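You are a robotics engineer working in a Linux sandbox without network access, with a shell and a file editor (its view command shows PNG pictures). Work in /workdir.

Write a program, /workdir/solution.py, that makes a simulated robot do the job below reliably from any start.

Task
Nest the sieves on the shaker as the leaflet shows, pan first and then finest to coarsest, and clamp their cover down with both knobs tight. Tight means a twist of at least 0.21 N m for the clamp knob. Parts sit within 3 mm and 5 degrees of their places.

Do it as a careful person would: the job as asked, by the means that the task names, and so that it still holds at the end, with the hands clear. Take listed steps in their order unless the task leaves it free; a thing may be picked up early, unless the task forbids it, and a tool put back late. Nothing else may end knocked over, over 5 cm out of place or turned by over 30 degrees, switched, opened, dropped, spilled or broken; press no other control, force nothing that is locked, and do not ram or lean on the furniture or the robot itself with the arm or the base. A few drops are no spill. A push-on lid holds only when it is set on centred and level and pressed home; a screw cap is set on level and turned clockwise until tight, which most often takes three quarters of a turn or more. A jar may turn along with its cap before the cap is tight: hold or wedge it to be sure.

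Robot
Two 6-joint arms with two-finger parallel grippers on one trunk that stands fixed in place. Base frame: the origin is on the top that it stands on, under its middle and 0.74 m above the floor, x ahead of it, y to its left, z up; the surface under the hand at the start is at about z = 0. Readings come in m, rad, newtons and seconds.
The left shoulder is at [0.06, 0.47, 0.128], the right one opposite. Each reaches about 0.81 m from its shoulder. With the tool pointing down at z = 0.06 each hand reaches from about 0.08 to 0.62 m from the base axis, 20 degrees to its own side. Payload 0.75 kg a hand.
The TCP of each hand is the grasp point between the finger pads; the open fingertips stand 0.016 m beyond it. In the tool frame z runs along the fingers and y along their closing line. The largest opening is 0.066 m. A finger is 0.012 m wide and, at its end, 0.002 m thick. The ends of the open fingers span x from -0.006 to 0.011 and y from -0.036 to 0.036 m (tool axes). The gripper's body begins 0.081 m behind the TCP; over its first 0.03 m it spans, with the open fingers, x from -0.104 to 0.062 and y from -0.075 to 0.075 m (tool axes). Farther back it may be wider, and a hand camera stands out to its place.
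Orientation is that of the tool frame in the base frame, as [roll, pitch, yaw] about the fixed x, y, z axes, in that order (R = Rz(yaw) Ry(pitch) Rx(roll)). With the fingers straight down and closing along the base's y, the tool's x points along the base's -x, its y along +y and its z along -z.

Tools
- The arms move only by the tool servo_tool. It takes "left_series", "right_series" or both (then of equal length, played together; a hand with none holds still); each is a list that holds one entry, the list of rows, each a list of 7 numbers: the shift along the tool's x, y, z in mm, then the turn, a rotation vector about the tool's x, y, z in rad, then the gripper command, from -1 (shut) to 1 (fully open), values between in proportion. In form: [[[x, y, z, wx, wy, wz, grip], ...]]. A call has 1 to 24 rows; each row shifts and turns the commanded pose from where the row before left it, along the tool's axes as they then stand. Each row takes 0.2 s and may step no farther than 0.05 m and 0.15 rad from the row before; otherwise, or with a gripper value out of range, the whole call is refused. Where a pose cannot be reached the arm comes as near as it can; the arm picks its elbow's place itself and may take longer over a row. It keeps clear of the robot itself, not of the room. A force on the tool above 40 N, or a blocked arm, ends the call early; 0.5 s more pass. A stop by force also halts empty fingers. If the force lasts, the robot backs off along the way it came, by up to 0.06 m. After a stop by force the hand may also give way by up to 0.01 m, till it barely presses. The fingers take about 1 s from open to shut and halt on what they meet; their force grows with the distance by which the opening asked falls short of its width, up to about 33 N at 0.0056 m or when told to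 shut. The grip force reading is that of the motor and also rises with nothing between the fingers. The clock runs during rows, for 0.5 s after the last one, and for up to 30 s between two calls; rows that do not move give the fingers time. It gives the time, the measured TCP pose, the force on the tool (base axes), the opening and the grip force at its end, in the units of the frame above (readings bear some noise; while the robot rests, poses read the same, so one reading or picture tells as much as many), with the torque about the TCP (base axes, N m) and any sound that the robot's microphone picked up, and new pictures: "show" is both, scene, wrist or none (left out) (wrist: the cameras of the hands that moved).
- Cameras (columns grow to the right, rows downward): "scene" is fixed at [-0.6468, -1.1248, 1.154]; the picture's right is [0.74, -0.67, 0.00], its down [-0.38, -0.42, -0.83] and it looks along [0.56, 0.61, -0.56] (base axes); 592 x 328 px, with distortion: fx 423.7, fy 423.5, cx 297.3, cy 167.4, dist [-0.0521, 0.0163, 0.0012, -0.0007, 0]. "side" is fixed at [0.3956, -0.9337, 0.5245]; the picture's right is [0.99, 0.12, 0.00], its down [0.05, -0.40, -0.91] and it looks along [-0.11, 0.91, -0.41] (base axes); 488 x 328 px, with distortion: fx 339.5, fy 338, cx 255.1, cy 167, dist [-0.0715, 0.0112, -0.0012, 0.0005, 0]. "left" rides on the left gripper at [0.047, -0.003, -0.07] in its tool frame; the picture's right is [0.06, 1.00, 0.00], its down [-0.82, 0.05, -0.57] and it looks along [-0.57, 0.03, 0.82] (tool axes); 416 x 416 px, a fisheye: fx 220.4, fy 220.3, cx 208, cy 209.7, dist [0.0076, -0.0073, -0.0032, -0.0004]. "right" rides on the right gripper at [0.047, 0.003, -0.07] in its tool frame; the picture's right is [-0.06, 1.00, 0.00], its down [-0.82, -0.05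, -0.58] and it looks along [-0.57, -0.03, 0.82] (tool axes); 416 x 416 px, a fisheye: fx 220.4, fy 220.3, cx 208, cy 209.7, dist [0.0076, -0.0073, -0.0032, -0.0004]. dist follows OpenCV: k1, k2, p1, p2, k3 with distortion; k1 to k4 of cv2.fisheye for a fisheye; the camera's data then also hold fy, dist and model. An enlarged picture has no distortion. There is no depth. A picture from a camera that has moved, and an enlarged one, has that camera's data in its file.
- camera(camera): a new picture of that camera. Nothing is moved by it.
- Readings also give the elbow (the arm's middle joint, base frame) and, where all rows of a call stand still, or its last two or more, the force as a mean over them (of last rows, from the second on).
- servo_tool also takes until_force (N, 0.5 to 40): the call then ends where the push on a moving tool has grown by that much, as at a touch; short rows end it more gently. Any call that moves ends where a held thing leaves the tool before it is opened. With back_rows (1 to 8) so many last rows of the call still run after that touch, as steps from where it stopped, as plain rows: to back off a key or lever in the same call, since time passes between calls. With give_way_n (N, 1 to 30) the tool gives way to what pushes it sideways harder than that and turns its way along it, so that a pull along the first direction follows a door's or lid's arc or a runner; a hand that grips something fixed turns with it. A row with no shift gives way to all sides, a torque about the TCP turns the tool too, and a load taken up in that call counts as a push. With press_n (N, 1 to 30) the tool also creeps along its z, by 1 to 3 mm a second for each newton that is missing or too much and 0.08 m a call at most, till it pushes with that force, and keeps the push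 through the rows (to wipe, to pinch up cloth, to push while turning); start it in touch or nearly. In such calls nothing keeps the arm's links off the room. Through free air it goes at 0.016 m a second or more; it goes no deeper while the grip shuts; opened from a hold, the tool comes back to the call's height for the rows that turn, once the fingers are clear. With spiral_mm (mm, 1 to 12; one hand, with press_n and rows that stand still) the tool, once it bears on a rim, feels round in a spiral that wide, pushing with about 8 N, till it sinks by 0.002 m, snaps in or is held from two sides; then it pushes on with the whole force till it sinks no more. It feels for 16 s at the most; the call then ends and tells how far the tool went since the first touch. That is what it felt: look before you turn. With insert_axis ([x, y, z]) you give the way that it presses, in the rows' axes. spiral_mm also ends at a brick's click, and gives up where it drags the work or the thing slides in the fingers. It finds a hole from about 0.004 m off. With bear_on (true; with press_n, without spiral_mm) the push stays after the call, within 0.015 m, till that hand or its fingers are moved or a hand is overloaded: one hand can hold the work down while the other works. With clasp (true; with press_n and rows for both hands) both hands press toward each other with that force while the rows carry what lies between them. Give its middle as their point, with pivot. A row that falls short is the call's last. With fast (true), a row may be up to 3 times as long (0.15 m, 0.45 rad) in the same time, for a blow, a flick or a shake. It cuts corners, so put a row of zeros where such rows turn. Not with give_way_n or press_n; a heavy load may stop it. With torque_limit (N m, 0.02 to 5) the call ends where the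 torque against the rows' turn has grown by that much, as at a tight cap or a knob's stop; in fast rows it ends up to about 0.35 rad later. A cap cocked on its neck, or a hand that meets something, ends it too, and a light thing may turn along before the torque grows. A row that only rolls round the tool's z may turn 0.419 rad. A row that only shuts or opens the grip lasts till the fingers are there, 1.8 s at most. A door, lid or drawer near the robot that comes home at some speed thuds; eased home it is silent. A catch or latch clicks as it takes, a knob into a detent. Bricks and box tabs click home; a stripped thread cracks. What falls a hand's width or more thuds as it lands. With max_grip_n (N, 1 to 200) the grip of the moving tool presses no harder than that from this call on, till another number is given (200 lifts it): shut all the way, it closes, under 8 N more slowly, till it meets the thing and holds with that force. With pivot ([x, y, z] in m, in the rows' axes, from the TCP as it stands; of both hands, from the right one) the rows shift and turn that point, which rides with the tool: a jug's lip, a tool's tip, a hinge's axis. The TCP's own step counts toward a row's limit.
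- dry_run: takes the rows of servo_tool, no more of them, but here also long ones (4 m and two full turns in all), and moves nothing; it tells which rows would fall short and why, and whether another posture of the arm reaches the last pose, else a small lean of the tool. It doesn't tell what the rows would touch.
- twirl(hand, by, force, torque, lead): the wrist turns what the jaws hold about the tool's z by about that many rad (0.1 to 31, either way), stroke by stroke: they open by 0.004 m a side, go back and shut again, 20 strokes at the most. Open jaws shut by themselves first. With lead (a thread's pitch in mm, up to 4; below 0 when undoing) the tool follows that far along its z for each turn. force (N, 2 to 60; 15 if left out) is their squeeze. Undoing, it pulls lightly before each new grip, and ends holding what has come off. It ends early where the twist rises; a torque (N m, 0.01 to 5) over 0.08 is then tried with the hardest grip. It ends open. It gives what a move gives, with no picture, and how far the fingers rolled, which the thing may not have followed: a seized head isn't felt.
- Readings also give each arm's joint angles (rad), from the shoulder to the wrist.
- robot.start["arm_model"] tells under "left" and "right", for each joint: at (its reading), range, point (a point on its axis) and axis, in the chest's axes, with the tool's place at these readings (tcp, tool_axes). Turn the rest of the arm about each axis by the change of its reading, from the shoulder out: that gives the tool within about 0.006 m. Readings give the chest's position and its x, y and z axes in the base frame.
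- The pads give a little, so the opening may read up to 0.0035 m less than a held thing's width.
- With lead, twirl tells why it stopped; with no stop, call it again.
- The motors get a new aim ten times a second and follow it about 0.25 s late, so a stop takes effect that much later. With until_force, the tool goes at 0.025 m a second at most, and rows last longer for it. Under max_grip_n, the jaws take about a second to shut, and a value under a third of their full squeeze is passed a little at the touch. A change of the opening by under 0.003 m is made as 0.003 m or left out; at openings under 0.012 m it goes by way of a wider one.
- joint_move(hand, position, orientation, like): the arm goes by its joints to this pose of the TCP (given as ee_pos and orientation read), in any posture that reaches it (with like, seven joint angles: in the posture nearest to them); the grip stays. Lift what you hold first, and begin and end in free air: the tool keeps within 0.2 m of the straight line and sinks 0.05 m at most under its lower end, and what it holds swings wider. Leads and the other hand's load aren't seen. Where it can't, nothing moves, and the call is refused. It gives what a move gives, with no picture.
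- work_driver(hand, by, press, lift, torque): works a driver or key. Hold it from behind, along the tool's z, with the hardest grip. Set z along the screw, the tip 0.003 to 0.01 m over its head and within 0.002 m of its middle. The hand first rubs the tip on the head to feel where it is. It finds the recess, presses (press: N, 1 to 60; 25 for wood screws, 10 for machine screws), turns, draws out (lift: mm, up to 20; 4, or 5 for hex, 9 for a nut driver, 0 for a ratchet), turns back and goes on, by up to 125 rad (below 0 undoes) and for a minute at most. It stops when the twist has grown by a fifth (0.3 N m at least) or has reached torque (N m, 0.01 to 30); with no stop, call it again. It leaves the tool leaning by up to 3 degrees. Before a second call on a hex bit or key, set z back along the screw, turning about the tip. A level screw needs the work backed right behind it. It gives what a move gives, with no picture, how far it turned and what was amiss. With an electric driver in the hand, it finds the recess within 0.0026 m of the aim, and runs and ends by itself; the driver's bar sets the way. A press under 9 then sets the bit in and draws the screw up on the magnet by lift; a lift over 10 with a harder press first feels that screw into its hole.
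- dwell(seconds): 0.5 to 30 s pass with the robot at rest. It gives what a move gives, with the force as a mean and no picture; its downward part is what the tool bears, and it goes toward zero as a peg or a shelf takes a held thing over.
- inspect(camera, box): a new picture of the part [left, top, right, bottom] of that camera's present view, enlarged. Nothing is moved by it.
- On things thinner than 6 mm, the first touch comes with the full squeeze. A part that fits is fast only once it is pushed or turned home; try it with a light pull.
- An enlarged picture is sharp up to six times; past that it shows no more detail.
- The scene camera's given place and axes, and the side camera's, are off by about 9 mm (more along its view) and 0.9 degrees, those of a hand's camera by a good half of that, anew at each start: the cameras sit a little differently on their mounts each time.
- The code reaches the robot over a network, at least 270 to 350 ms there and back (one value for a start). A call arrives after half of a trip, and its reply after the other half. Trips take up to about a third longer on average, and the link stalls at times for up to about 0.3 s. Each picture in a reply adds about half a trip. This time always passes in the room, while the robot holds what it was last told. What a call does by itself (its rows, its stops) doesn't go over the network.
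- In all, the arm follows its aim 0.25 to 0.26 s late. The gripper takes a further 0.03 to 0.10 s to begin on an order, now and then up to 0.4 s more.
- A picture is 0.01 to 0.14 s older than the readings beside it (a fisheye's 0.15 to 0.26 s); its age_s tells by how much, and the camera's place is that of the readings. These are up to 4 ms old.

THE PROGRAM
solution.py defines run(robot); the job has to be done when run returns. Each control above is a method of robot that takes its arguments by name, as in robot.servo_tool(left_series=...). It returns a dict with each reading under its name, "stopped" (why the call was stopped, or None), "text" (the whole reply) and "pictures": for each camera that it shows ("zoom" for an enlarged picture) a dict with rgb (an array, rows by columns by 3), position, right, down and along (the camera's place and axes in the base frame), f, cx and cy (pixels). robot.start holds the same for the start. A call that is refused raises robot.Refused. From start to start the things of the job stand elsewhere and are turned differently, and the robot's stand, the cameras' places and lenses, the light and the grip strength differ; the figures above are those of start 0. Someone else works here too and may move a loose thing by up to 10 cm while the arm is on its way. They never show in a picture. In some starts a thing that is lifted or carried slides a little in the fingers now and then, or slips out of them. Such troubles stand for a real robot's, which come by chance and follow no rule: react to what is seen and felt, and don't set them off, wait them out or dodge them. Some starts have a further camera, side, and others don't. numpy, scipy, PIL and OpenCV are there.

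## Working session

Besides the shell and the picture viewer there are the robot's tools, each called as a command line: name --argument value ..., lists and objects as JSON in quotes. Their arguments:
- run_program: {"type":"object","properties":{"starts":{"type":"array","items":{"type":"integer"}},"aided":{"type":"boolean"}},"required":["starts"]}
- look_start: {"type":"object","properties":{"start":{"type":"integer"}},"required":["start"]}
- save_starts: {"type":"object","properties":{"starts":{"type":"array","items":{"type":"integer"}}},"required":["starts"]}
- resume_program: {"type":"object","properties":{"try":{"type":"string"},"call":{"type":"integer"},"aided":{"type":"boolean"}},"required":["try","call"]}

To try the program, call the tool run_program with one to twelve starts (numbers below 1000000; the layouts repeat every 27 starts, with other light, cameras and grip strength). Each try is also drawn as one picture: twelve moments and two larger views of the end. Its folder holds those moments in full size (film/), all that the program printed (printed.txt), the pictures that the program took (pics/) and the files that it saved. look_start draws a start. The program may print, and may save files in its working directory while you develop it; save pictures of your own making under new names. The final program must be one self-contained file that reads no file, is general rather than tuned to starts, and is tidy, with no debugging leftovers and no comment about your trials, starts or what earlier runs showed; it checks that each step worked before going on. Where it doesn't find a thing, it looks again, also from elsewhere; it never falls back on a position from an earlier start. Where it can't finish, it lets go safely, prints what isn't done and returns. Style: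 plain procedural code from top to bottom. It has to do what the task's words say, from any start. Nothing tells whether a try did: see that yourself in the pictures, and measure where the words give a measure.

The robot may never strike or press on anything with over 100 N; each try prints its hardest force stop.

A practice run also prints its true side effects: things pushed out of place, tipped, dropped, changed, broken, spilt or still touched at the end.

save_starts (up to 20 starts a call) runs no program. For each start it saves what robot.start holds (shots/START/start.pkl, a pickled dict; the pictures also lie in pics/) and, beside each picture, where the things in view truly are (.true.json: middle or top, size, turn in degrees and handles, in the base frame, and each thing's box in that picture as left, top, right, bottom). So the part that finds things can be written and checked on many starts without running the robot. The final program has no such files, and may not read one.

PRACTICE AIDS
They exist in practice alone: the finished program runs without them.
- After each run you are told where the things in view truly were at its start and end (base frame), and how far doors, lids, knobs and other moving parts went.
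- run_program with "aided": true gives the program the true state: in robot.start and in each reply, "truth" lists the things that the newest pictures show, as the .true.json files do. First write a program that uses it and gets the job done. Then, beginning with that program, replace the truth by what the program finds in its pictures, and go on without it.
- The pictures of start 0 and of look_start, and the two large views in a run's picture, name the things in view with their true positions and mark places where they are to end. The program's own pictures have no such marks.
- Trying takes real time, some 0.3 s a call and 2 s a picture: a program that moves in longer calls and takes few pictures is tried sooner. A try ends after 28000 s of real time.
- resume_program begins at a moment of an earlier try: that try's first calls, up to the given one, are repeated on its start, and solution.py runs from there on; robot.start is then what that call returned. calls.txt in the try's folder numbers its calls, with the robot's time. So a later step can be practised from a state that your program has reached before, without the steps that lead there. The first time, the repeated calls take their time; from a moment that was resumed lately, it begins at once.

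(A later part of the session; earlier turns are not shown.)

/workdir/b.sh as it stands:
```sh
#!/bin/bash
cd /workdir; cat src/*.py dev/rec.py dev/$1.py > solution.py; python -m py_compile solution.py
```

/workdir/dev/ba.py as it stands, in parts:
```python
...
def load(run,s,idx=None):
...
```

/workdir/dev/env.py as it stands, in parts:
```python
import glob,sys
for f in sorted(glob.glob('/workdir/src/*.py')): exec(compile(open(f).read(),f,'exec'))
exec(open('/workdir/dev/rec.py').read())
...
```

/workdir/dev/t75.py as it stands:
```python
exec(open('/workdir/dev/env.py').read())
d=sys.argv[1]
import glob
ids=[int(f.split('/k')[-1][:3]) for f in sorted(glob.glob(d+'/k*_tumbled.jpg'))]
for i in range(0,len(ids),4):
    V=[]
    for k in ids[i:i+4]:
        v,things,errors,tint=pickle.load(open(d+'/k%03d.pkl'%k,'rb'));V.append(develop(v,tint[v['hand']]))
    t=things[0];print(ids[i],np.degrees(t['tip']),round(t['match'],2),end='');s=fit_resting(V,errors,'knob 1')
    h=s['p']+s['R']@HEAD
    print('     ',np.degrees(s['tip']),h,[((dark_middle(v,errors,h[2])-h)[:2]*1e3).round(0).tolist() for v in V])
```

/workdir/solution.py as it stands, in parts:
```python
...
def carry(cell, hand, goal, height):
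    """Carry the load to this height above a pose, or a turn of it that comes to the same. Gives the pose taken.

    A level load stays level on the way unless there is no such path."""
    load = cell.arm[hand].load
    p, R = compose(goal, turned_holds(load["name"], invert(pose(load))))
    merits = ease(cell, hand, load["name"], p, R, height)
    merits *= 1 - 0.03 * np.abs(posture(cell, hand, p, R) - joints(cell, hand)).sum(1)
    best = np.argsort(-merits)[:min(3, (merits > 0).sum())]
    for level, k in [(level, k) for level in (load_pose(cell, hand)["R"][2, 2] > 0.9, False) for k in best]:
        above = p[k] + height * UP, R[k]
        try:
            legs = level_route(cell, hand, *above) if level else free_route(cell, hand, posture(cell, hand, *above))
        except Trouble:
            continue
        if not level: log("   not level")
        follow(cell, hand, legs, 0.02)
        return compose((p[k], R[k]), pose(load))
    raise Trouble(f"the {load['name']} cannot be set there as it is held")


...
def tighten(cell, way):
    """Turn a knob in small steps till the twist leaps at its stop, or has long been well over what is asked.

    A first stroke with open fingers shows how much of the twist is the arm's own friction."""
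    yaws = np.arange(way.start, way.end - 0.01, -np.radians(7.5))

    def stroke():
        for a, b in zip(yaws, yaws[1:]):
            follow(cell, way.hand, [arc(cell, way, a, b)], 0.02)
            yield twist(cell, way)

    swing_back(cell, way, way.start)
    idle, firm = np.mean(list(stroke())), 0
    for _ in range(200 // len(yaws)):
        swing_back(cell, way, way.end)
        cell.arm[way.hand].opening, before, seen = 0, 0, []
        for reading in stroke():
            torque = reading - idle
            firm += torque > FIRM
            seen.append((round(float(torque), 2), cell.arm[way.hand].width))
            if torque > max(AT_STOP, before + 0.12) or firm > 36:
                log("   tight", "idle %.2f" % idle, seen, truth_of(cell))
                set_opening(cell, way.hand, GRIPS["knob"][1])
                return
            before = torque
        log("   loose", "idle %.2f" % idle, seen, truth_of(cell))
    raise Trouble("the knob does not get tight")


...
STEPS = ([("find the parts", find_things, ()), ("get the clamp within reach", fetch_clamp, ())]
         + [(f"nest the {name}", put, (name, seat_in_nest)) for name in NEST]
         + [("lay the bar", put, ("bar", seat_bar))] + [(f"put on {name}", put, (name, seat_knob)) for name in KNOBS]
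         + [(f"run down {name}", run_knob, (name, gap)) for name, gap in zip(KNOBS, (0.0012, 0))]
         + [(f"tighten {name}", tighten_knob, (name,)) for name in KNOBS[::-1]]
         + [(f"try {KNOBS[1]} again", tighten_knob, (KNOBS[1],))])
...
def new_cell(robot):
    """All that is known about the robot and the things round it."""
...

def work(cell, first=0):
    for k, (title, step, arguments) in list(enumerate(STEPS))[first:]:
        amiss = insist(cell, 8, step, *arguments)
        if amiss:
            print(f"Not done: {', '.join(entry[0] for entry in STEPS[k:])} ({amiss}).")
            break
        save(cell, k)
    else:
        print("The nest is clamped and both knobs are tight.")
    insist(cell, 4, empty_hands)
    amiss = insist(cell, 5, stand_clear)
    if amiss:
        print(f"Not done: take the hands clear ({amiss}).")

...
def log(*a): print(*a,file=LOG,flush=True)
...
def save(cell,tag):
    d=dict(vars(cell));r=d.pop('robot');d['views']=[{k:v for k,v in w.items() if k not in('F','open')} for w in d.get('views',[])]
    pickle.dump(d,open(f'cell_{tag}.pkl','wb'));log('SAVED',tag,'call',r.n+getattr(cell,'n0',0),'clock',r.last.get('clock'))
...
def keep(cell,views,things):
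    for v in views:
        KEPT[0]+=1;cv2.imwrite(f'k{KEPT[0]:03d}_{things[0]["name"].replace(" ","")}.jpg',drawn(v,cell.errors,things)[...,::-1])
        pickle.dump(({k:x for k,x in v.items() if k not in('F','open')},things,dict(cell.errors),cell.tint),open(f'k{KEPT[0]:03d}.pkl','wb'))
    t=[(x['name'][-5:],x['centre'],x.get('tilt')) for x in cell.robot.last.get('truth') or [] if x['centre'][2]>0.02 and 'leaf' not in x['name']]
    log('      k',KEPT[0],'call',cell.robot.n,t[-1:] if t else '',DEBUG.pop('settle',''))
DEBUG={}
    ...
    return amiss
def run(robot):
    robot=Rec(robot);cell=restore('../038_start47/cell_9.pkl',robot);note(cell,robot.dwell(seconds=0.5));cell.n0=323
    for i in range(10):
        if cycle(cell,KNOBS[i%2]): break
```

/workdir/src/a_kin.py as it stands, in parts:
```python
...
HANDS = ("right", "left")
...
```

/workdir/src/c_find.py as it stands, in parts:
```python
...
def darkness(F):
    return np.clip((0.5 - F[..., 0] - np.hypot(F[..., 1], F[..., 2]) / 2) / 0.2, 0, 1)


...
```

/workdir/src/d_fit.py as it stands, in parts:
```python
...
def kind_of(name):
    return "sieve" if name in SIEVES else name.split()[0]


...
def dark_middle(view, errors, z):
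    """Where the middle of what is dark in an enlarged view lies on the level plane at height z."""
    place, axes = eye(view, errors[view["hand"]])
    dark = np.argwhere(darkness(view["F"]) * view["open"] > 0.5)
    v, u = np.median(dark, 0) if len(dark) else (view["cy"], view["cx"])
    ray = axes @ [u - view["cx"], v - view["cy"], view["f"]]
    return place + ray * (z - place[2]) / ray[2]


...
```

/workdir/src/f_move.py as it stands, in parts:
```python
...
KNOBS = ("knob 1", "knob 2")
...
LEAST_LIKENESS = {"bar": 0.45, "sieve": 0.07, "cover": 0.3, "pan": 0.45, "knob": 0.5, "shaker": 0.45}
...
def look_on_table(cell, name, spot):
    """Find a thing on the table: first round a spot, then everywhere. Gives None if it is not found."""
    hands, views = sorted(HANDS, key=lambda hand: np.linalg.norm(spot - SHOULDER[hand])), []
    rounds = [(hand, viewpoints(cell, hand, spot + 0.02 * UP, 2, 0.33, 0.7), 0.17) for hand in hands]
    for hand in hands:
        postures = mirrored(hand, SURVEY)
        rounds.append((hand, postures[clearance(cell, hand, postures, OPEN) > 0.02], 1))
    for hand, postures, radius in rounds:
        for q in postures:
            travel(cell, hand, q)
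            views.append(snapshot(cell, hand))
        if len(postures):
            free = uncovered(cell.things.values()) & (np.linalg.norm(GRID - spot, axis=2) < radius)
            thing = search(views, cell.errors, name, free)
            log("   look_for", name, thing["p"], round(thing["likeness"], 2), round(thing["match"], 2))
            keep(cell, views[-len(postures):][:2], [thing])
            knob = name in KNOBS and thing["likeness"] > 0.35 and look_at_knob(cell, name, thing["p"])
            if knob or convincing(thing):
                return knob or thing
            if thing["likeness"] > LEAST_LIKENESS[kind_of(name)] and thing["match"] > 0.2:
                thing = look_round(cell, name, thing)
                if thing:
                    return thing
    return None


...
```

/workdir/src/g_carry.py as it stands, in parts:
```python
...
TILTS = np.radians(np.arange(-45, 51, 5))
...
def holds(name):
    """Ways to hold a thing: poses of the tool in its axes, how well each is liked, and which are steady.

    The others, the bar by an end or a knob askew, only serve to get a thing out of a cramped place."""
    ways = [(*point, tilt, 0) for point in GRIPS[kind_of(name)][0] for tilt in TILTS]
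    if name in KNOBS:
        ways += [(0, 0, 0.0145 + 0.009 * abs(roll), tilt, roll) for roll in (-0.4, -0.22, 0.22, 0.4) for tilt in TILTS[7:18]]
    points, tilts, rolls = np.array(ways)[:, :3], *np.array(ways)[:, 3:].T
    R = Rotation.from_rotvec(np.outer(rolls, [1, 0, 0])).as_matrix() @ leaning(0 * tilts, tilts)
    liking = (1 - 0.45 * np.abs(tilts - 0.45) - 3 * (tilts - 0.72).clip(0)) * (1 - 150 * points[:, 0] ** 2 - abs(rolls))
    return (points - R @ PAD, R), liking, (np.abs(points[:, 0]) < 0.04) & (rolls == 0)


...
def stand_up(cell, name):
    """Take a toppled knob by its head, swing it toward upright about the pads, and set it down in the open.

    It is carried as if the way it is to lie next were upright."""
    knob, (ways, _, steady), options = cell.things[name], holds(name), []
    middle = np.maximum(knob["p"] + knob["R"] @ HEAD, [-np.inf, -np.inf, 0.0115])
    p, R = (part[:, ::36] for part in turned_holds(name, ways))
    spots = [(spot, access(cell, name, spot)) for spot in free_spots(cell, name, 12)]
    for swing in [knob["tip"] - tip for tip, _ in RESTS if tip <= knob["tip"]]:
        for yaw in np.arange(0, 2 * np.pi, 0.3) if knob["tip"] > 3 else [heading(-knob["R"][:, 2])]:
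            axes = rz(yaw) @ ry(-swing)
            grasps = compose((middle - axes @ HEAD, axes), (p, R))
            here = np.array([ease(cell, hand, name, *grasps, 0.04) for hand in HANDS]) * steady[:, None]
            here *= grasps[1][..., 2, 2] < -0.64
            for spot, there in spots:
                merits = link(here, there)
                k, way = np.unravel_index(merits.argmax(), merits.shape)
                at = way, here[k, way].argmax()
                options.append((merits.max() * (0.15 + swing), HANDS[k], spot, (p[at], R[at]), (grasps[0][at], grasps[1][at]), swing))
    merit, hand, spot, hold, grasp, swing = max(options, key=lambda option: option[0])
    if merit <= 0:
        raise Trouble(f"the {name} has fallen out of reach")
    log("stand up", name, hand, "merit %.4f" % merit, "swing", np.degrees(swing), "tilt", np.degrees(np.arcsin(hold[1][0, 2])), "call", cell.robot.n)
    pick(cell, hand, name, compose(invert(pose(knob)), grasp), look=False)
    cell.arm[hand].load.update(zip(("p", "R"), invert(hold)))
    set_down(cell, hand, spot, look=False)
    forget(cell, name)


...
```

```bash
cd /workdir; cat /tmp/b1.txt; pgrep -af t75; grep -n "dark_middle" -r src
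```

```text
6 180.0 0.74   rests [0.51, 0.5, 0.44, 0.74]
      180.0 [ 0.3009 -0.1672  0.0054] [[3.0, -1.0], [0.0, 5.0], [-1.0, -1.0], [4.0, -0.0]]
12 90.0 0.79   rests [0.45, 0.51, 0.79, 0.32]
      90.0 [0.2683 0.4061 0.0144] [[-0.0, -2.0], [2.0, 0.0], [3.0, -3.0], [0.0, -4.0]]
18 45.0 0.73   rests [0.47, 0.72, 0.5, 0.36]
      45.0 [ 0.1917 -0.0446  0.0149] [[5.0, 1.0], [0.0, 1.0], [1.0, -2.0], [0.0, 1.0]]
24 0.0 0.79   rests [0.79, 0.44, 0.48, 0.41]
      0.0 [ 0.307  -0.2414  0.0135] [[3.0, -3.0], [-1.0, 9.0], [1.0, 11.0], [-0.0, 0.0]]
42 45.0 0.73   rests [0.45, 0.72, 0.41, 0.34]
      45.0 [ 0.317  -0.4493  0.014 ] [[3.0, 3.0], [5.0, -2.0], [4.0, 2.0], [-3.0, 2.0]]
48 0.0 0.78   rests [0.78, 0.55, 0.54, 0.42]
      0.0 [ 0.5114 -0.2081  0.0142] [[1.0, -1.0], [-2.0, 1.0], [1.0, 0.0], [-1.0, 0.0]]
57 0.0 0.32   rests [0.57, 0.34, 0.34, 0.71]
      180.0 [0.133  0.0621 0.0071] [[2.0, -2.0], [4.0, 4.0], [-1.0, 3.0], [2.0, -1.0]]
68 0.0 0.73   rests [0.73, 0.5, 0.49, 0.37]
      0.0 [ 0.4897 -0.1486  0.0139] [[1.0, 0.0], [1.0, -4.0], [-1.0, -1.0], [-5.0, -2.0]]
77 180.0 0.74   rests [0.57, 0.42, 0.4, 0.75]
      180.0 [0.2267 0.0571 0.0068] [[0.0, 0.0], [2.0, 5.0], [1.0, -0.0], [-2.0, 4.0]]
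83 90.0 0.69   rests [0.42, 0.45, 0.69, 0.33]
      90.0 [ 0.2902 -0.2002  0.0135] [[3.0, 2.0], [1.0, 1.0], [0.0, -2.0], [-1.0, 2.0]]
89 45.0 0.74   rests [0.47, 0.74, 0.47, 0.39]
      45.0 [ 0.4053 -0.4004  0.0143] [[1.0, -1.0], [-1.0, 4.0], [0.0, -3.0], [-4.0, 1.0]]
95 0.0 0.75   rests [0.75, 0.53, 0.48, 0.37]
      0.0 [ 0.547  -0.269   0.0136] [[0.0, -1.0], [-2.0, 2.0], [-1.0, -0.0], [1.0, 1.0]]
108 180.0 0.75   rests [0.4, 0.38, 0.38, 0.75]
      180.0 [ 0.7292 -0.3118  0.0058] [[-2.0, 1.0], [-0.0, -4.0], [-3.0, 1.0], [-3.0, -1.0]]
114 90.0 0.72   rests [0.45, 0.48, 0.72, 0.36]
      90.0 [ 0.2643 -0.1388  0.0139] [[2.0, -3.0], [1.0, 2.0], [2.0, 0.0], [-1.0, 2.0]]
120 45.0 0.69   rests [0.48, 0.67, 0.45, 0.34]
      45.0 [ 0.4256 -0.2905  0.0148] [[1.0, 1.0], [2.0, 2.0], [1.0, 2.0], [2.0, -4.0]]
126 0.0 0.78   rests [0.78, 0.57, 0.51, 0.46]
      0.0 [ 0.5474 -0.1534  0.0139] [[1.0, 0.0], [2.0, -2.0], [0.0, 0.0], [1.0, 0.0]]
140 180.0 0.73   rests [0.53, 0.36, 0.39, 0.74]
      180.0 [ 0.465  -0.1363  0.0057] [[2.0, -2.0], [-3.0, 0.0], [-2.0, -2.0], [1.0, 1.0]]
146 90.0 0.7   rests [0.47, 0.48, 0.69, 0.37]
      90.0 [ 0.3992 -0.3744  0.0129] [[2.0, 0.0], [0.0, -0.0], [1.0, 1.0], [1.0, -1.0]]
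152 45.0 0.69   rests [0.49, 0.7, 0.47, 0.37]
      45.0 [ 0.4649 -0.1741  0.0147] [[1.0, -0.0], [1.0, 3.0], [-3.0, -0.0], [1.0, 0.0]]
158 0.0 0.74   rests [0.75, 0.54, 0.48, 0.37]
      0.0 [ 0.4047 -0.2554  0.0136] [[2.0, -1.0], [-1.0, 3.0], [-0.0, 0.0], [2.0, -0.0]]
167 90.0 0.39   rests [0.32, 0.41, 0.63, 0.29]
      90.0 [0.3353 0.067  0.0145] [[1.0, 2.0], [0.0, 3.0], [0.0, -1.0], [-0.0, -1.0]]
src/d_fit.py:247:def dark_middle(view, errors, z):
src/d_fit.py:260:        middle = np.median([dark_middle(view, errors, height) for view in views], 0)
```

```bash
cd /workdir; python - <<'E'
p='src/d_fit.py';s=open(p).read()
s=s.replace('''np.argwhere(darkness(view["F"]) * view["open"] > 0.5)''','''np.argwhere((view["F"][..., 0] < 0.27) & (view["open"] > 0))''')
open(p,'w').write(s)
p='src/f_move.py';s=open(p).read()
s=s.replace('''            if thing["likeness"] > LEAST_LIKENESS[kind_of(name)] and thing["match"] > 0.2:''','''            if name not in KNOBS and thing["likeness"] > LEAST_LIKENESS[kind_of(name)] and thing["match"] > 0.2:''')
open(p,'w').write(s)
E
cd dev; export OMP_NUM_THREADS=1; python t75.py ../runs/042_start47 > /tmp/b1.txt 2>&1 & cd /workdir/dev; python t75.py ../runs/041_start36; wait; cat /tmp/b1.txt
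```

```text
3 90.0 0.75   rests [0.5, 0.47, 0.75, 0.31]
      90.0 [ 0.3985 -0.2792  0.0135] [[3.0, 1.0], [3.0, -0.0], [1.0, -1.0], [-1.0, 2.0]]
9 45.0 0.69   rests [0.41, 0.7, 0.4, 0.31]
      45.0 [0.2926 0.2589 0.0151] [[2.0, -5.0], [6.0, 7.0], [1.0, -3.0], [4.0, 1.0]]
15 45.0 0.71   rests [0.46, 0.72, 0.48, 0.36]
      45.0 [ 0.4803 -0.1543  0.0148] [[3.0, 1.0], [2.0, 4.0], [-0.0, -4.0], [3.0, -0.0]]
21 0.0 0.8   rests [0.83, 0.49, 0.53, 0.38]
      0.0 [ 0.5007 -0.4505  0.0138] [[2.0, -8.0], [4.0, 9.0], [3.0, 0.0], [6.0, 6.0]]
27 0.0 0.64   rests [0.7, 0.49, 0.47, 0.37]
      0.0 [0.2708 0.0523 0.0148] [[-1.0, -1.0], [4.0, 10.0], [0.0, -1.0], [-0.0, 0.0]]
6 180.0 0.74   rests [0.52, 0.5, 0.44, 0.74]
      180.0 [ 0.3009 -0.1672  0.0054] [[3.0, -0.0], [0.0, 5.0], [0.0, 1.0], [3.0, -0.0]]
12 90.0 0.79   rests [0.45, 0.51, 0.79, 0.29]
      90.0 [0.2683 0.4061 0.0144] [[-0.0, -0.0], [2.0, 1.0], [3.0, -3.0], [0.0, -1.0]]
18 45.0 0.73   rests [0.47, 0.73, 0.5, 0.36]
      45.0 [ 0.1918 -0.0446  0.0149] [[5.0, 2.0], [1.0, 2.0], [4.0, -5.0], [0.0, 0.0]]
24 0.0 0.79   rests [0.78, 0.42, 0.43, 0.41]
      0.0 [ 0.307  -0.2414  0.0135] [[6.0, -7.0], [-2.0, 10.0], [0.0, 11.0], [1.0, 1.0]]
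42 45.0 0.73   rests [0.46, 0.72, 0.41, 0.33]
      45.0 [ 0.317  -0.4493  0.014 ] [[3.0, 4.0], [1.0, -15.0], [3.0, 1.0], [4.0, -3.0]]
48 0.0 0.78   rests [0.78, 0.56, 0.53, 0.43]
      0.0 [ 0.5114 -0.2081  0.0142] [[1.0, 1.0], [-8.0, 1.0], [1.0, 1.0], [0.0, 2.0]]
57 0.0 0.32   rests [0.56, 0.35, 0.34, 0.72]
      180.0 [0.133  0.0621 0.0071] [[1.0, -1.0], [3.0, 4.0], [1.0, 3.0], [1.0, -1.0]]
68 0.0 0.73   rests [0.73, 0.49, 0.49, 0.43]
      0.0 [ 0.4897 -0.1486  0.0139] [[1.0, 1.0], [2.0, -11.0], [0.0, -0.0], [-11.0, -4.0]]
77 180.0 0.74   rests [0.56, 0.42, 0.4, 0.74]
      180.0 [0.2267 0.0571 0.0068] [[0.0, -0.0], [3.0, 6.0], [1.0, -0.0], [-1.0, 3.0]]
83 90.0 0.69   rests [0.41, 0.45, 0.69, 0.33]
      90.0 [ 0.2902 -0.2002  0.0135] [[2.0, 2.0], [1.0, 2.0], [1.0, -5.0], [-2.0, 2.0]]
89 45.0 0.74   rests [0.47, 0.74, 0.47, 0.39]
      45.0 [ 0.4053 -0.4004  0.0143] [[1.0, -1.0], [1.0, 4.0], [1.0, -2.0], [-4.0, 1.0]]
95 0.0 0.75   rests [0.75, 0.53, 0.48, 0.36]
      0.0 [ 0.547  -0.2689  0.0136] [[0.0, -0.0], [-3.0, 4.0], [1.0, 1.0], [1.0, 0.0]]
108 180.0 0.75   rests [0.4, 0.38, 0.39, 0.75]
      180.0 [ 0.7292 -0.3117  0.0058] [[-0.0, 1.0], [-0.0, -4.0], [-3.0, 1.0], [-3.0, -2.0]]
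114 90.0 0.72   rests [0.45, 0.47, 0.72, 0.36]
      90.0 [ 0.2643 -0.1388  0.0139] [[3.0, -3.0], [1.0, 3.0], [6.0, -1.0], [-1.0, 5.0]]
120 45.0 0.69   rests [0.49, 0.67, 0.44, 0.33]
      45.0 [ 0.4256 -0.2905  0.0147] [[2.0, 2.0], [2.0, 3.0], [1.0, 1.0], [3.0, -4.0]]
126 0.0 0.78   rests [0.78, 0.57, 0.51, 0.46]
      0.0 [ 0.5474 -0.1534  0.0139] [[3.0, -1.0], [2.0, -2.0], [1.0, 1.0], [0.0, -0.0]]
140 180.0 0.73   rests [0.53, 0.38, 0.38, 0.73]
      180.0 [ 0.4651 -0.1362  0.0056] [[2.0, -2.0], [-3.0, 0.0], [-0.0, -2.0], [2.0, 1.0]]
146 90.0 0.7   rests [0.48, 0.48, 0.69, 0.34]
      90.0 [ 0.3992 -0.3744  0.0129] [[1.0, 0.0], [-0.0, -3.0], [1.0, 0.0], [2.0, -3.0]]
152 45.0 0.69   rests [0.49, 0.69, 0.46, 0.37]
      45.0 [ 0.4649 -0.174   0.0147] [[3.0, 1.0], [4.0, 3.0], [-3.0, -0.0], [3.0, 0.0]]
158 0.0 0.74   rests [0.74, 0.54, 0.48, 0.4]
      0.0 [ 0.4046 -0.2554  0.0136] [[7.0, -5.0], [-1.0, 6.0], [2.0, 2.0], [1.0, 1.0]]
167 90.0 0.39   rests [0.33, 0.42, 0.62, 0.29]
      90.0 [0.3353 0.0669 0.0145] [[4.0, -0.0], [0.0, 3.0], [0.0, -1.0], [0.0, -2.0]]
```

```bash
cd /workdir; cat dev/kin.py
```

```text
# kinematic dry simulation of the whole job: python kin.py first last [seed]
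exec(open('/workdir/dev/env.py').read())
import json
os.chdir('/tmp')
class Fake:
    class Refused(Exception): pass
    def __init__(s): s.n=0;s.q={h:mirrored(h,PARKED) for h in HANDS};s.w={h:OPEN for h in HANDS};s.last={'stopped':None};s.worst=[1,''];s.rows=0
    def reply(s):
        r={'stopped':None}
        for h in HANDS:
            p,R=forward(AS_READ[h],s.q[h]);r.update({h+'_joint angles':0,h+'_ee_pos':p,h+'_orientation':Rotation.from_matrix(R).as_euler('xyz'),h+'_gripper_width':max(s.w[h],0.003),h+'_force':[0,0,0],h+'_wrist_torque':[0,0,0]})
        return r
    def dwell(s,**k): return s.reply()
    def joint_move(s,hand,position,orientation): s.q[hand]=inverse(AS_READ[hand],np.array(position),Rotation.from_euler('xyz',orientation).as_matrix());return s.reply()
    def servo_tool(s,**k):
        s.n+=1
        for h in HANDS:
            if h+'_series' in k:
                p,R=forward(AS_READ[h],s.q[h])
                for row in k[h+'_series'][0]:
                    s.rows+=1;assert np.linalg.norm(row[:3])<=50 and np.linalg.norm(row[3:6])<=0.15
                    p=p+R@np.array(row[:3])/1e3;R=R@rot(row[3:6]);s.w[h]=(row[6]+1)*OPEN/2
                    if mirrored(h,inverse(AS_READ[h],p,R))[0]>1.34: print('WAIST')
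                s.q[h]=inverse(AS_READ[h],p,R)
        return s.reply()
friction=lambda q:(np.zeros(6),np.zeros(6))
snapshot=lambda *a:None
keep=save=lambda *a:None
hidden_by=lambda *a:None
refit=lambda v,e,g,*a:dict(g,match=0.8,count=99)
measure_load=lambda *a,**k:None
def measure_gap(cell,way): return cell.things[way.name]['p'][2]-0.2225
def tighten(cell,way): cell.things[way.name]['p'][2]=0.2225
OUT=[]
def log(*a):
    if not str(a[0]).startswith('  '): OUT.append(' '.join(map(str,a)))
MOUNT=restore('/workdir/runs/029_start24/cell_0.pkl',None).mount
LAY=pickle.load(open('/workdir/dev/layouts.pkl','rb'))
for s in [int(x) for x in sys.argv[1].split(',')] if ',' in sys.argv[1] else [s for s in range(int(sys.argv[1]),int(sys.argv[2])) if s in LAY]:
    seed=int(sys.argv[3]) if len(sys.argv)>3 else 0;rnd=np.random.default_rng(seed*100+s)
    things,leaf=LAY[s];things={k:dict(v) for k,v in things.items()}
    r=Fake();cell=SimpleNamespace(mount=MOUNT,robot=r,things=things,missing={},caution=0.0,leaflet=leaf,random=np.random.default_rng(seed),errors={h:rnd.normal(size=ERRORS)*ERROR_SPREAD*0.4 for h in HANDS},arm={h:SimpleNamespace(opening=OPEN,sent=OPEN,load=None,lost=False,parked=True,aim=r.q[h],side=np.zeros(6)) for h in HANDS})
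    note(cell,r.reply());OUT.clear();moved=[]
    if seed:
        for name in rnd.permutation(LOOSE)[:4]:
            for _ in range(50):
                t=things[name];p=t['p']+rz(rnd.uniform(0,7))[:,0]*rnd.uniform(0.04,0.1);c=dict(t,p=p);sp=load_spheres(name);pts=sp[:,:3]@c['R'].T+p
                if (distance(obstacles(cell,[name])[1:],pts)-sp[:,3]).min()>0.015 and p[0]<0.63: things[str(name)]=c;moved.append(str(name));break
    if things[KNOBS[0]]["p"][1]>things[KNOBS[1]]["p"][1]: things.update({a:dict(things[b],name=a) for a,b in(KNOBS,KNOBS[::-1])})
    t=time.process_time();pos={k:v['p'][:2].round(2) for k,v in things.items()};work(cell,1)
    low=[l for l in OUT if 'TROUBLE' in l or 'in the way' in l or ('merit' in l and (float(l.split('merit ')[1][:6])<0.007))]
    print(s,'cpu %.0f'%(time.process_time()-t),'rows',r.rows,'stops',[l.split(' merit')[0] for l in OUT if 'stop [' in l],'tilts',[int(float(l.split('tilt ')[1].split()[0])) for l in OUT if 'tilt ' in l],*['\n     '+l[:100] for l in low[:5]],pos if any('TROUBLE' in l for l in low) else '',flush=True)
```

```bash
cd /workdir; python - <<'E'
p='src/d_fit.py';s=open(p).read()
s=s.replace('''np.argwhere((view["F"][..., 0] < 0.27) & (view["open"] > 0))''','''np.argwhere(darkness(view["F"]) * view["open"] > 0.5)''')
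open(p,'w').write(s)
E
cd dev; export OMP_NUM_THREADS=1; python kin.py 0 14 > /tmp/k1.txt 2>&1 & cd /workdir/dev; timeout 560 python kin.py 14 27 > /tmp/k2.txt 2>&1; cat /tmp/k1.txt /tmp/k2.txt | grep -v "^The nest" | cut -c1-220
```

```text
0 cpu 23 rows 2556 stops ['bar right', 'knob 2 right'] tilts [40, 40, 40, 25, 40, 25, 30, 20, 35, 35, 35, 25] 
1 cpu 28 rows 2492 stops ['bar left', 'knob 2 right'] tilts [40, 40, 35, 25, 35, 25, 30, 25, 30, 30, 35, 25] 
2 cpu 20 rows 2577 stops ['orange right'] tilts [35, 40, 40, 35, 25, 25, 40, 25, 30, 40, 30, 35] 
     bar right merit 0.0033 tilt 35.0 stop None call 0 
3 cpu 20 rows 2316 stops ['knob 2 right'] tilts [40, -10, 35, 25, 45, 25, 25, 25, 40, 25, 25] 
4 cpu 51 rows 2432 stops ['orange right'] tilts [35, 40, 40, 35, 25, 25, 40, 25, 25, 20, 40, 25] 
     knob 2 left merit 0.0010 tilt 35.0 stop None call 0 
5 cpu 19 rows 2411 stops ['knob 2 right'] tilts [40, 40, 30, 25, 40, 25, 30, 30, 30, 25, 25] 
6 cpu 17 rows 2410 stops [] tilts [40, 35, 35, 25, 40, 25, 30, 30, 30, 30] 
7 cpu 28 rows 2514 stops ['bar right', 'knob 2 right'] tilts [40, 40, 30, 30, 30, 30, 40, 25, 35, 25, 25, 25] 
8 cpu 16 rows 2377 stops [] tilts [40, 40, 30, 30, 30, 30, 40, 35, 40, 25] 
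9 cpu 17 rows 2271 stops [] tilts [40, 40, 40, 25, 45, 25, 25, 35, 40, 25] 
10 cpu 18 rows 2450 stops ['knob 2 right'] tilts [40, 40, 35, 25, 40, 25, 30, 30, 30, 35, 25] 
11 cpu 20 rows 2605 stops ['bar right', 'knob 2 right'] tilts [40, 40, 35, 25, 35, 30, 30, 15, 35, 30, 30, 25] 
14 cpu 24 rows 2631 stops ['orange right', 'bar left', 'knob 2 right'] tilts [40, 40, 35, 25, 25, 40, 25, 30, 25, 30, 30, 40, 25] 
15 cpu 20 rows 2254 stops [] tilts [0, 5, 40, 15, 15, 25, 30, 25, 25, 45] 
16 cpu 21 rows 2361 stops ['knob 2 right'] tilts [40, 40, 35, 25, 40, 25, 35, 35, 30, 35, 25] 
17 cpu 24 rows 2355 stops ['knob 2 right'] tilts [40, 0, 30, 25, 45, 25, 25, 20, 40, 40, 25] 
18 cpu 24 rows 2529 stops ['orange right', 'knob 2 right'] tilts [40, 40, 35, 25, 25, 40, 25, 30, 30, 30, 30, 25] 
19 cpu 14 rows 2305 stops [] tilts [40, 40, 30, 25, 40, 25, 30, 30, 30, 25] 
20 cpu 18 rows 2445 stops ['knob 2 right'] tilts [40, 40, 35, 25, 40, 25, 30, 30, 30, 25, 25] 
21 cpu 16 rows 2351 stops [] tilts [40, 40, 35, 25, 40, 25, 30, 30, 30, 25] 
22 cpu 23 rows 2448 stops ['knob 2 right'] tilts [40, 40, 35, 25, 40, 25, 30, 30, 30, 25, 25] 
23 cpu 13 rows 2379 stops [] tilts [40, 40, 35, 25, 40, 25, 30, 30, 30, 40] 
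24 cpu 50 rows 2476 stops ['knob 2 left', 'bar right'] tilts [0, 40, 0, 30, 25, 40, 25, 30, 25, 45, 35, 40] 
     knob 2 left merit 0.0003 tilt 0.0 stop [ 0.2154 -0.1282  0.    ] call 0 
26 cpu 31 rows 2470 stops [] tilts [40, 35, 40, 35, 25, 35, 25, 30, 45, 30, 25] 
```

```bash
cd /workdir; sleep 20; tail -6 /tmp/k1.txt | cut -c1-200; cp -r src src_v7; cat > final.py <<'E'
# builds the tidy solution.py from src/
import ast,glob,re,sys
s=''.join(open(f).read() for f in sorted(glob.glob('/workdir/src/*.py')))
def swap(a,b):
    global s
    assert s.count(a)==1,(a,s.count(a));s=s.replace(a,b)
swap('        if not level: log("   not level")\n','')
swap('cell.arm[way.hand].opening, before, seen = 0, 0, []','cell.arm[way.hand].opening, before = 0, 0')
swap('            seen.append((round(float(torque), 2), cell.arm[way.hand].width))\n','')
swap('def work(cell, first=0):\n    for k, (title, step, arguments) in list(enumerate(STEPS))[first:]:','def run(robot):\n    cell = new_cell(robot)\n    for k, (_, step, arguments) in enumerate(STEPS):')
lines=s.split('\n');drop=set()
for n in ast.walk(ast.parse(s)):
    if isinstance(n,ast.stmt) and re.match(r'(log|keep|save)\(|DEBUG',lines[n.lineno-1].strip()):
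        drop|=set(range(n.lineno-1,n.end_lineno))
s='\n'.join(l for i,l in enumerate(lines) if i not in drop).rstrip()+'\n'
for w in ('log(','keep(','DEBUG','truth','robot.n','save('): assert w not in s,w
open(sys.argv[1] if len(sys.argv)>1 else '/workdir/solution.py','w').write(s)
compile(s,'solution.py','exec');print(len(s.split('\n')),'lines; longest',max(map(len,s.split('\n'))))
E
python final.py; python -m pyflakes solution.py 2>&1 | head; awk 'length>124{print FILENAME": "FNR": "length}' solution.py
```

```text
10 cpu 18 rows 2450 stops ['knob 2 right'] tilts [40, 40, 35, 25, 40, 25, 30, 30, 30, 35, 25] 
The nest is clamped and both knobs are tight.
11 cpu 20 rows 2605 stops ['bar right', 'knob 2 right'] tilts [40, 40, 35, 25, 35, 30, 30, 15, 35, 30, 30, 25] 
The nest is clamped and both knobs are tight.
12 cpu 26 rows 2420 stops ['knob 2 right'] tilts [35, 35, 25, 15, 35, 25, 25, 40, 30, 25, 30] 
     bar right merit 0.0066 tilt 40.0 stop None call 99 
1841 lines; longest 134
python3.13: No module named pyflakes
solution.py: 1144: 125
solution.py: 1398: 134
```

```bash
cd /workdir; python - <<'E'
p='src/g_carry.py';s=open(p).read()
s=s.replace('''                options.append((merits.max() * (0.15 + swing), HANDS[k], spot, (p[at], R[at]), (grasps[0][at], grasps[1][at]), swing))
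    merit, hand, spot, hold, grasp, swing = max(''','''                options.append((merits.max() * (0.15 + swing), HANDS[k], spot, (p[at], R[at]),
                                (grasps[0][at], grasps[1][at])))
    merit, hand, spot, hold, grasp = max(''')
s=s.replace('''"swing", np.degrees(swing), ''','')
s=s.replace('''        ways += [(0, 0, 0.0145 + 0.009 * abs(roll), tilt, roll) for roll in (-0.4, -0.22, 0.22, 0.4) for tilt in TILTS[7:18]]''','''        ways += [(0, 0, 0.0145 + 0.009 * abs(roll), tilt, roll)
                 for roll in (-0.4, -0.22, 0.22, 0.4) for tilt in TILTS[7:18]]''')
open(p,'w').write(s)
E
python final.py /tmp/final.py; awk 'length>120{print FNR": "length}' /tmp/final.py | wc -l; ./b.sh full; tail -3 /tmp/k1.txt | cut -c1-200
```

```text
1843 lines; longest 124
7
The nest is clamped and both knobs are tight.
12 cpu 26 rows 2420 stops ['knob 2 right'] tilts [35, 35, 25, 15, 35, 25, 25, 40, 30, 25, 30] 
     bar right merit 0.0066 tilt 40.0 stop None call 99 
```

```bash
cd /workdir; pgrep -af kin.py; tail -3 /tmp/k1.txt | cut -c1-200; python -c "
import pickle;print(sorted(pickle.load(open('dev/layouts.pkl','rb'))))"
```

```text
The nest is clamped and both knobs are tight.
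12 cpu 26 rows 2420 stops ['knob 2 right'] tilts [35, 35, 25, 15, 35, 25, 25, 40, 30, 25, 30] 
     bar right merit 0.0066 tilt 40.0 stop None call 99 
[0, 1, 2, 3, 4, 5, 6, 7, 8, 9, 10, 11, 12, 13, 14, 15, 16, 17, 18, 19, 20, 21, 22, 23, 24, 26]
```

```bash
sleep 60; ps -o etime,time,cmd -p 10707; tail -8 /tmp/k1.txt | cut -c1-400
```

```text
    ELAPSED     TIME CMD
10 cpu 18 rows 2450 stops ['knob 2 right'] tilts [40, 40, 35, 25, 40, 25, 30, 30, 30, 35, 25] 
The nest is clamped and both knobs are tight.
11 cpu 20 rows 2605 stops ['bar right', 'knob 2 right'] tilts [40, 40, 35, 25, 35, 30, 30, 15, 35, 30, 30, 25] 
The nest is clamped and both knobs are tight.
12 cpu 26 rows 2420 stops ['knob 2 right'] tilts [35, 35, 25, 15, 35, 25, 25, 40, 30, 25, 30] 
     bar right merit 0.0066 tilt 40.0 stop None call 99 
The nest is clamped and both knobs are tight.
13 cpu 36 rows 2573 stops ['knob 1 left'] tilts [0, 30, 45, 20, 25, 30, 35, 5, 0, 40, 40] 
```

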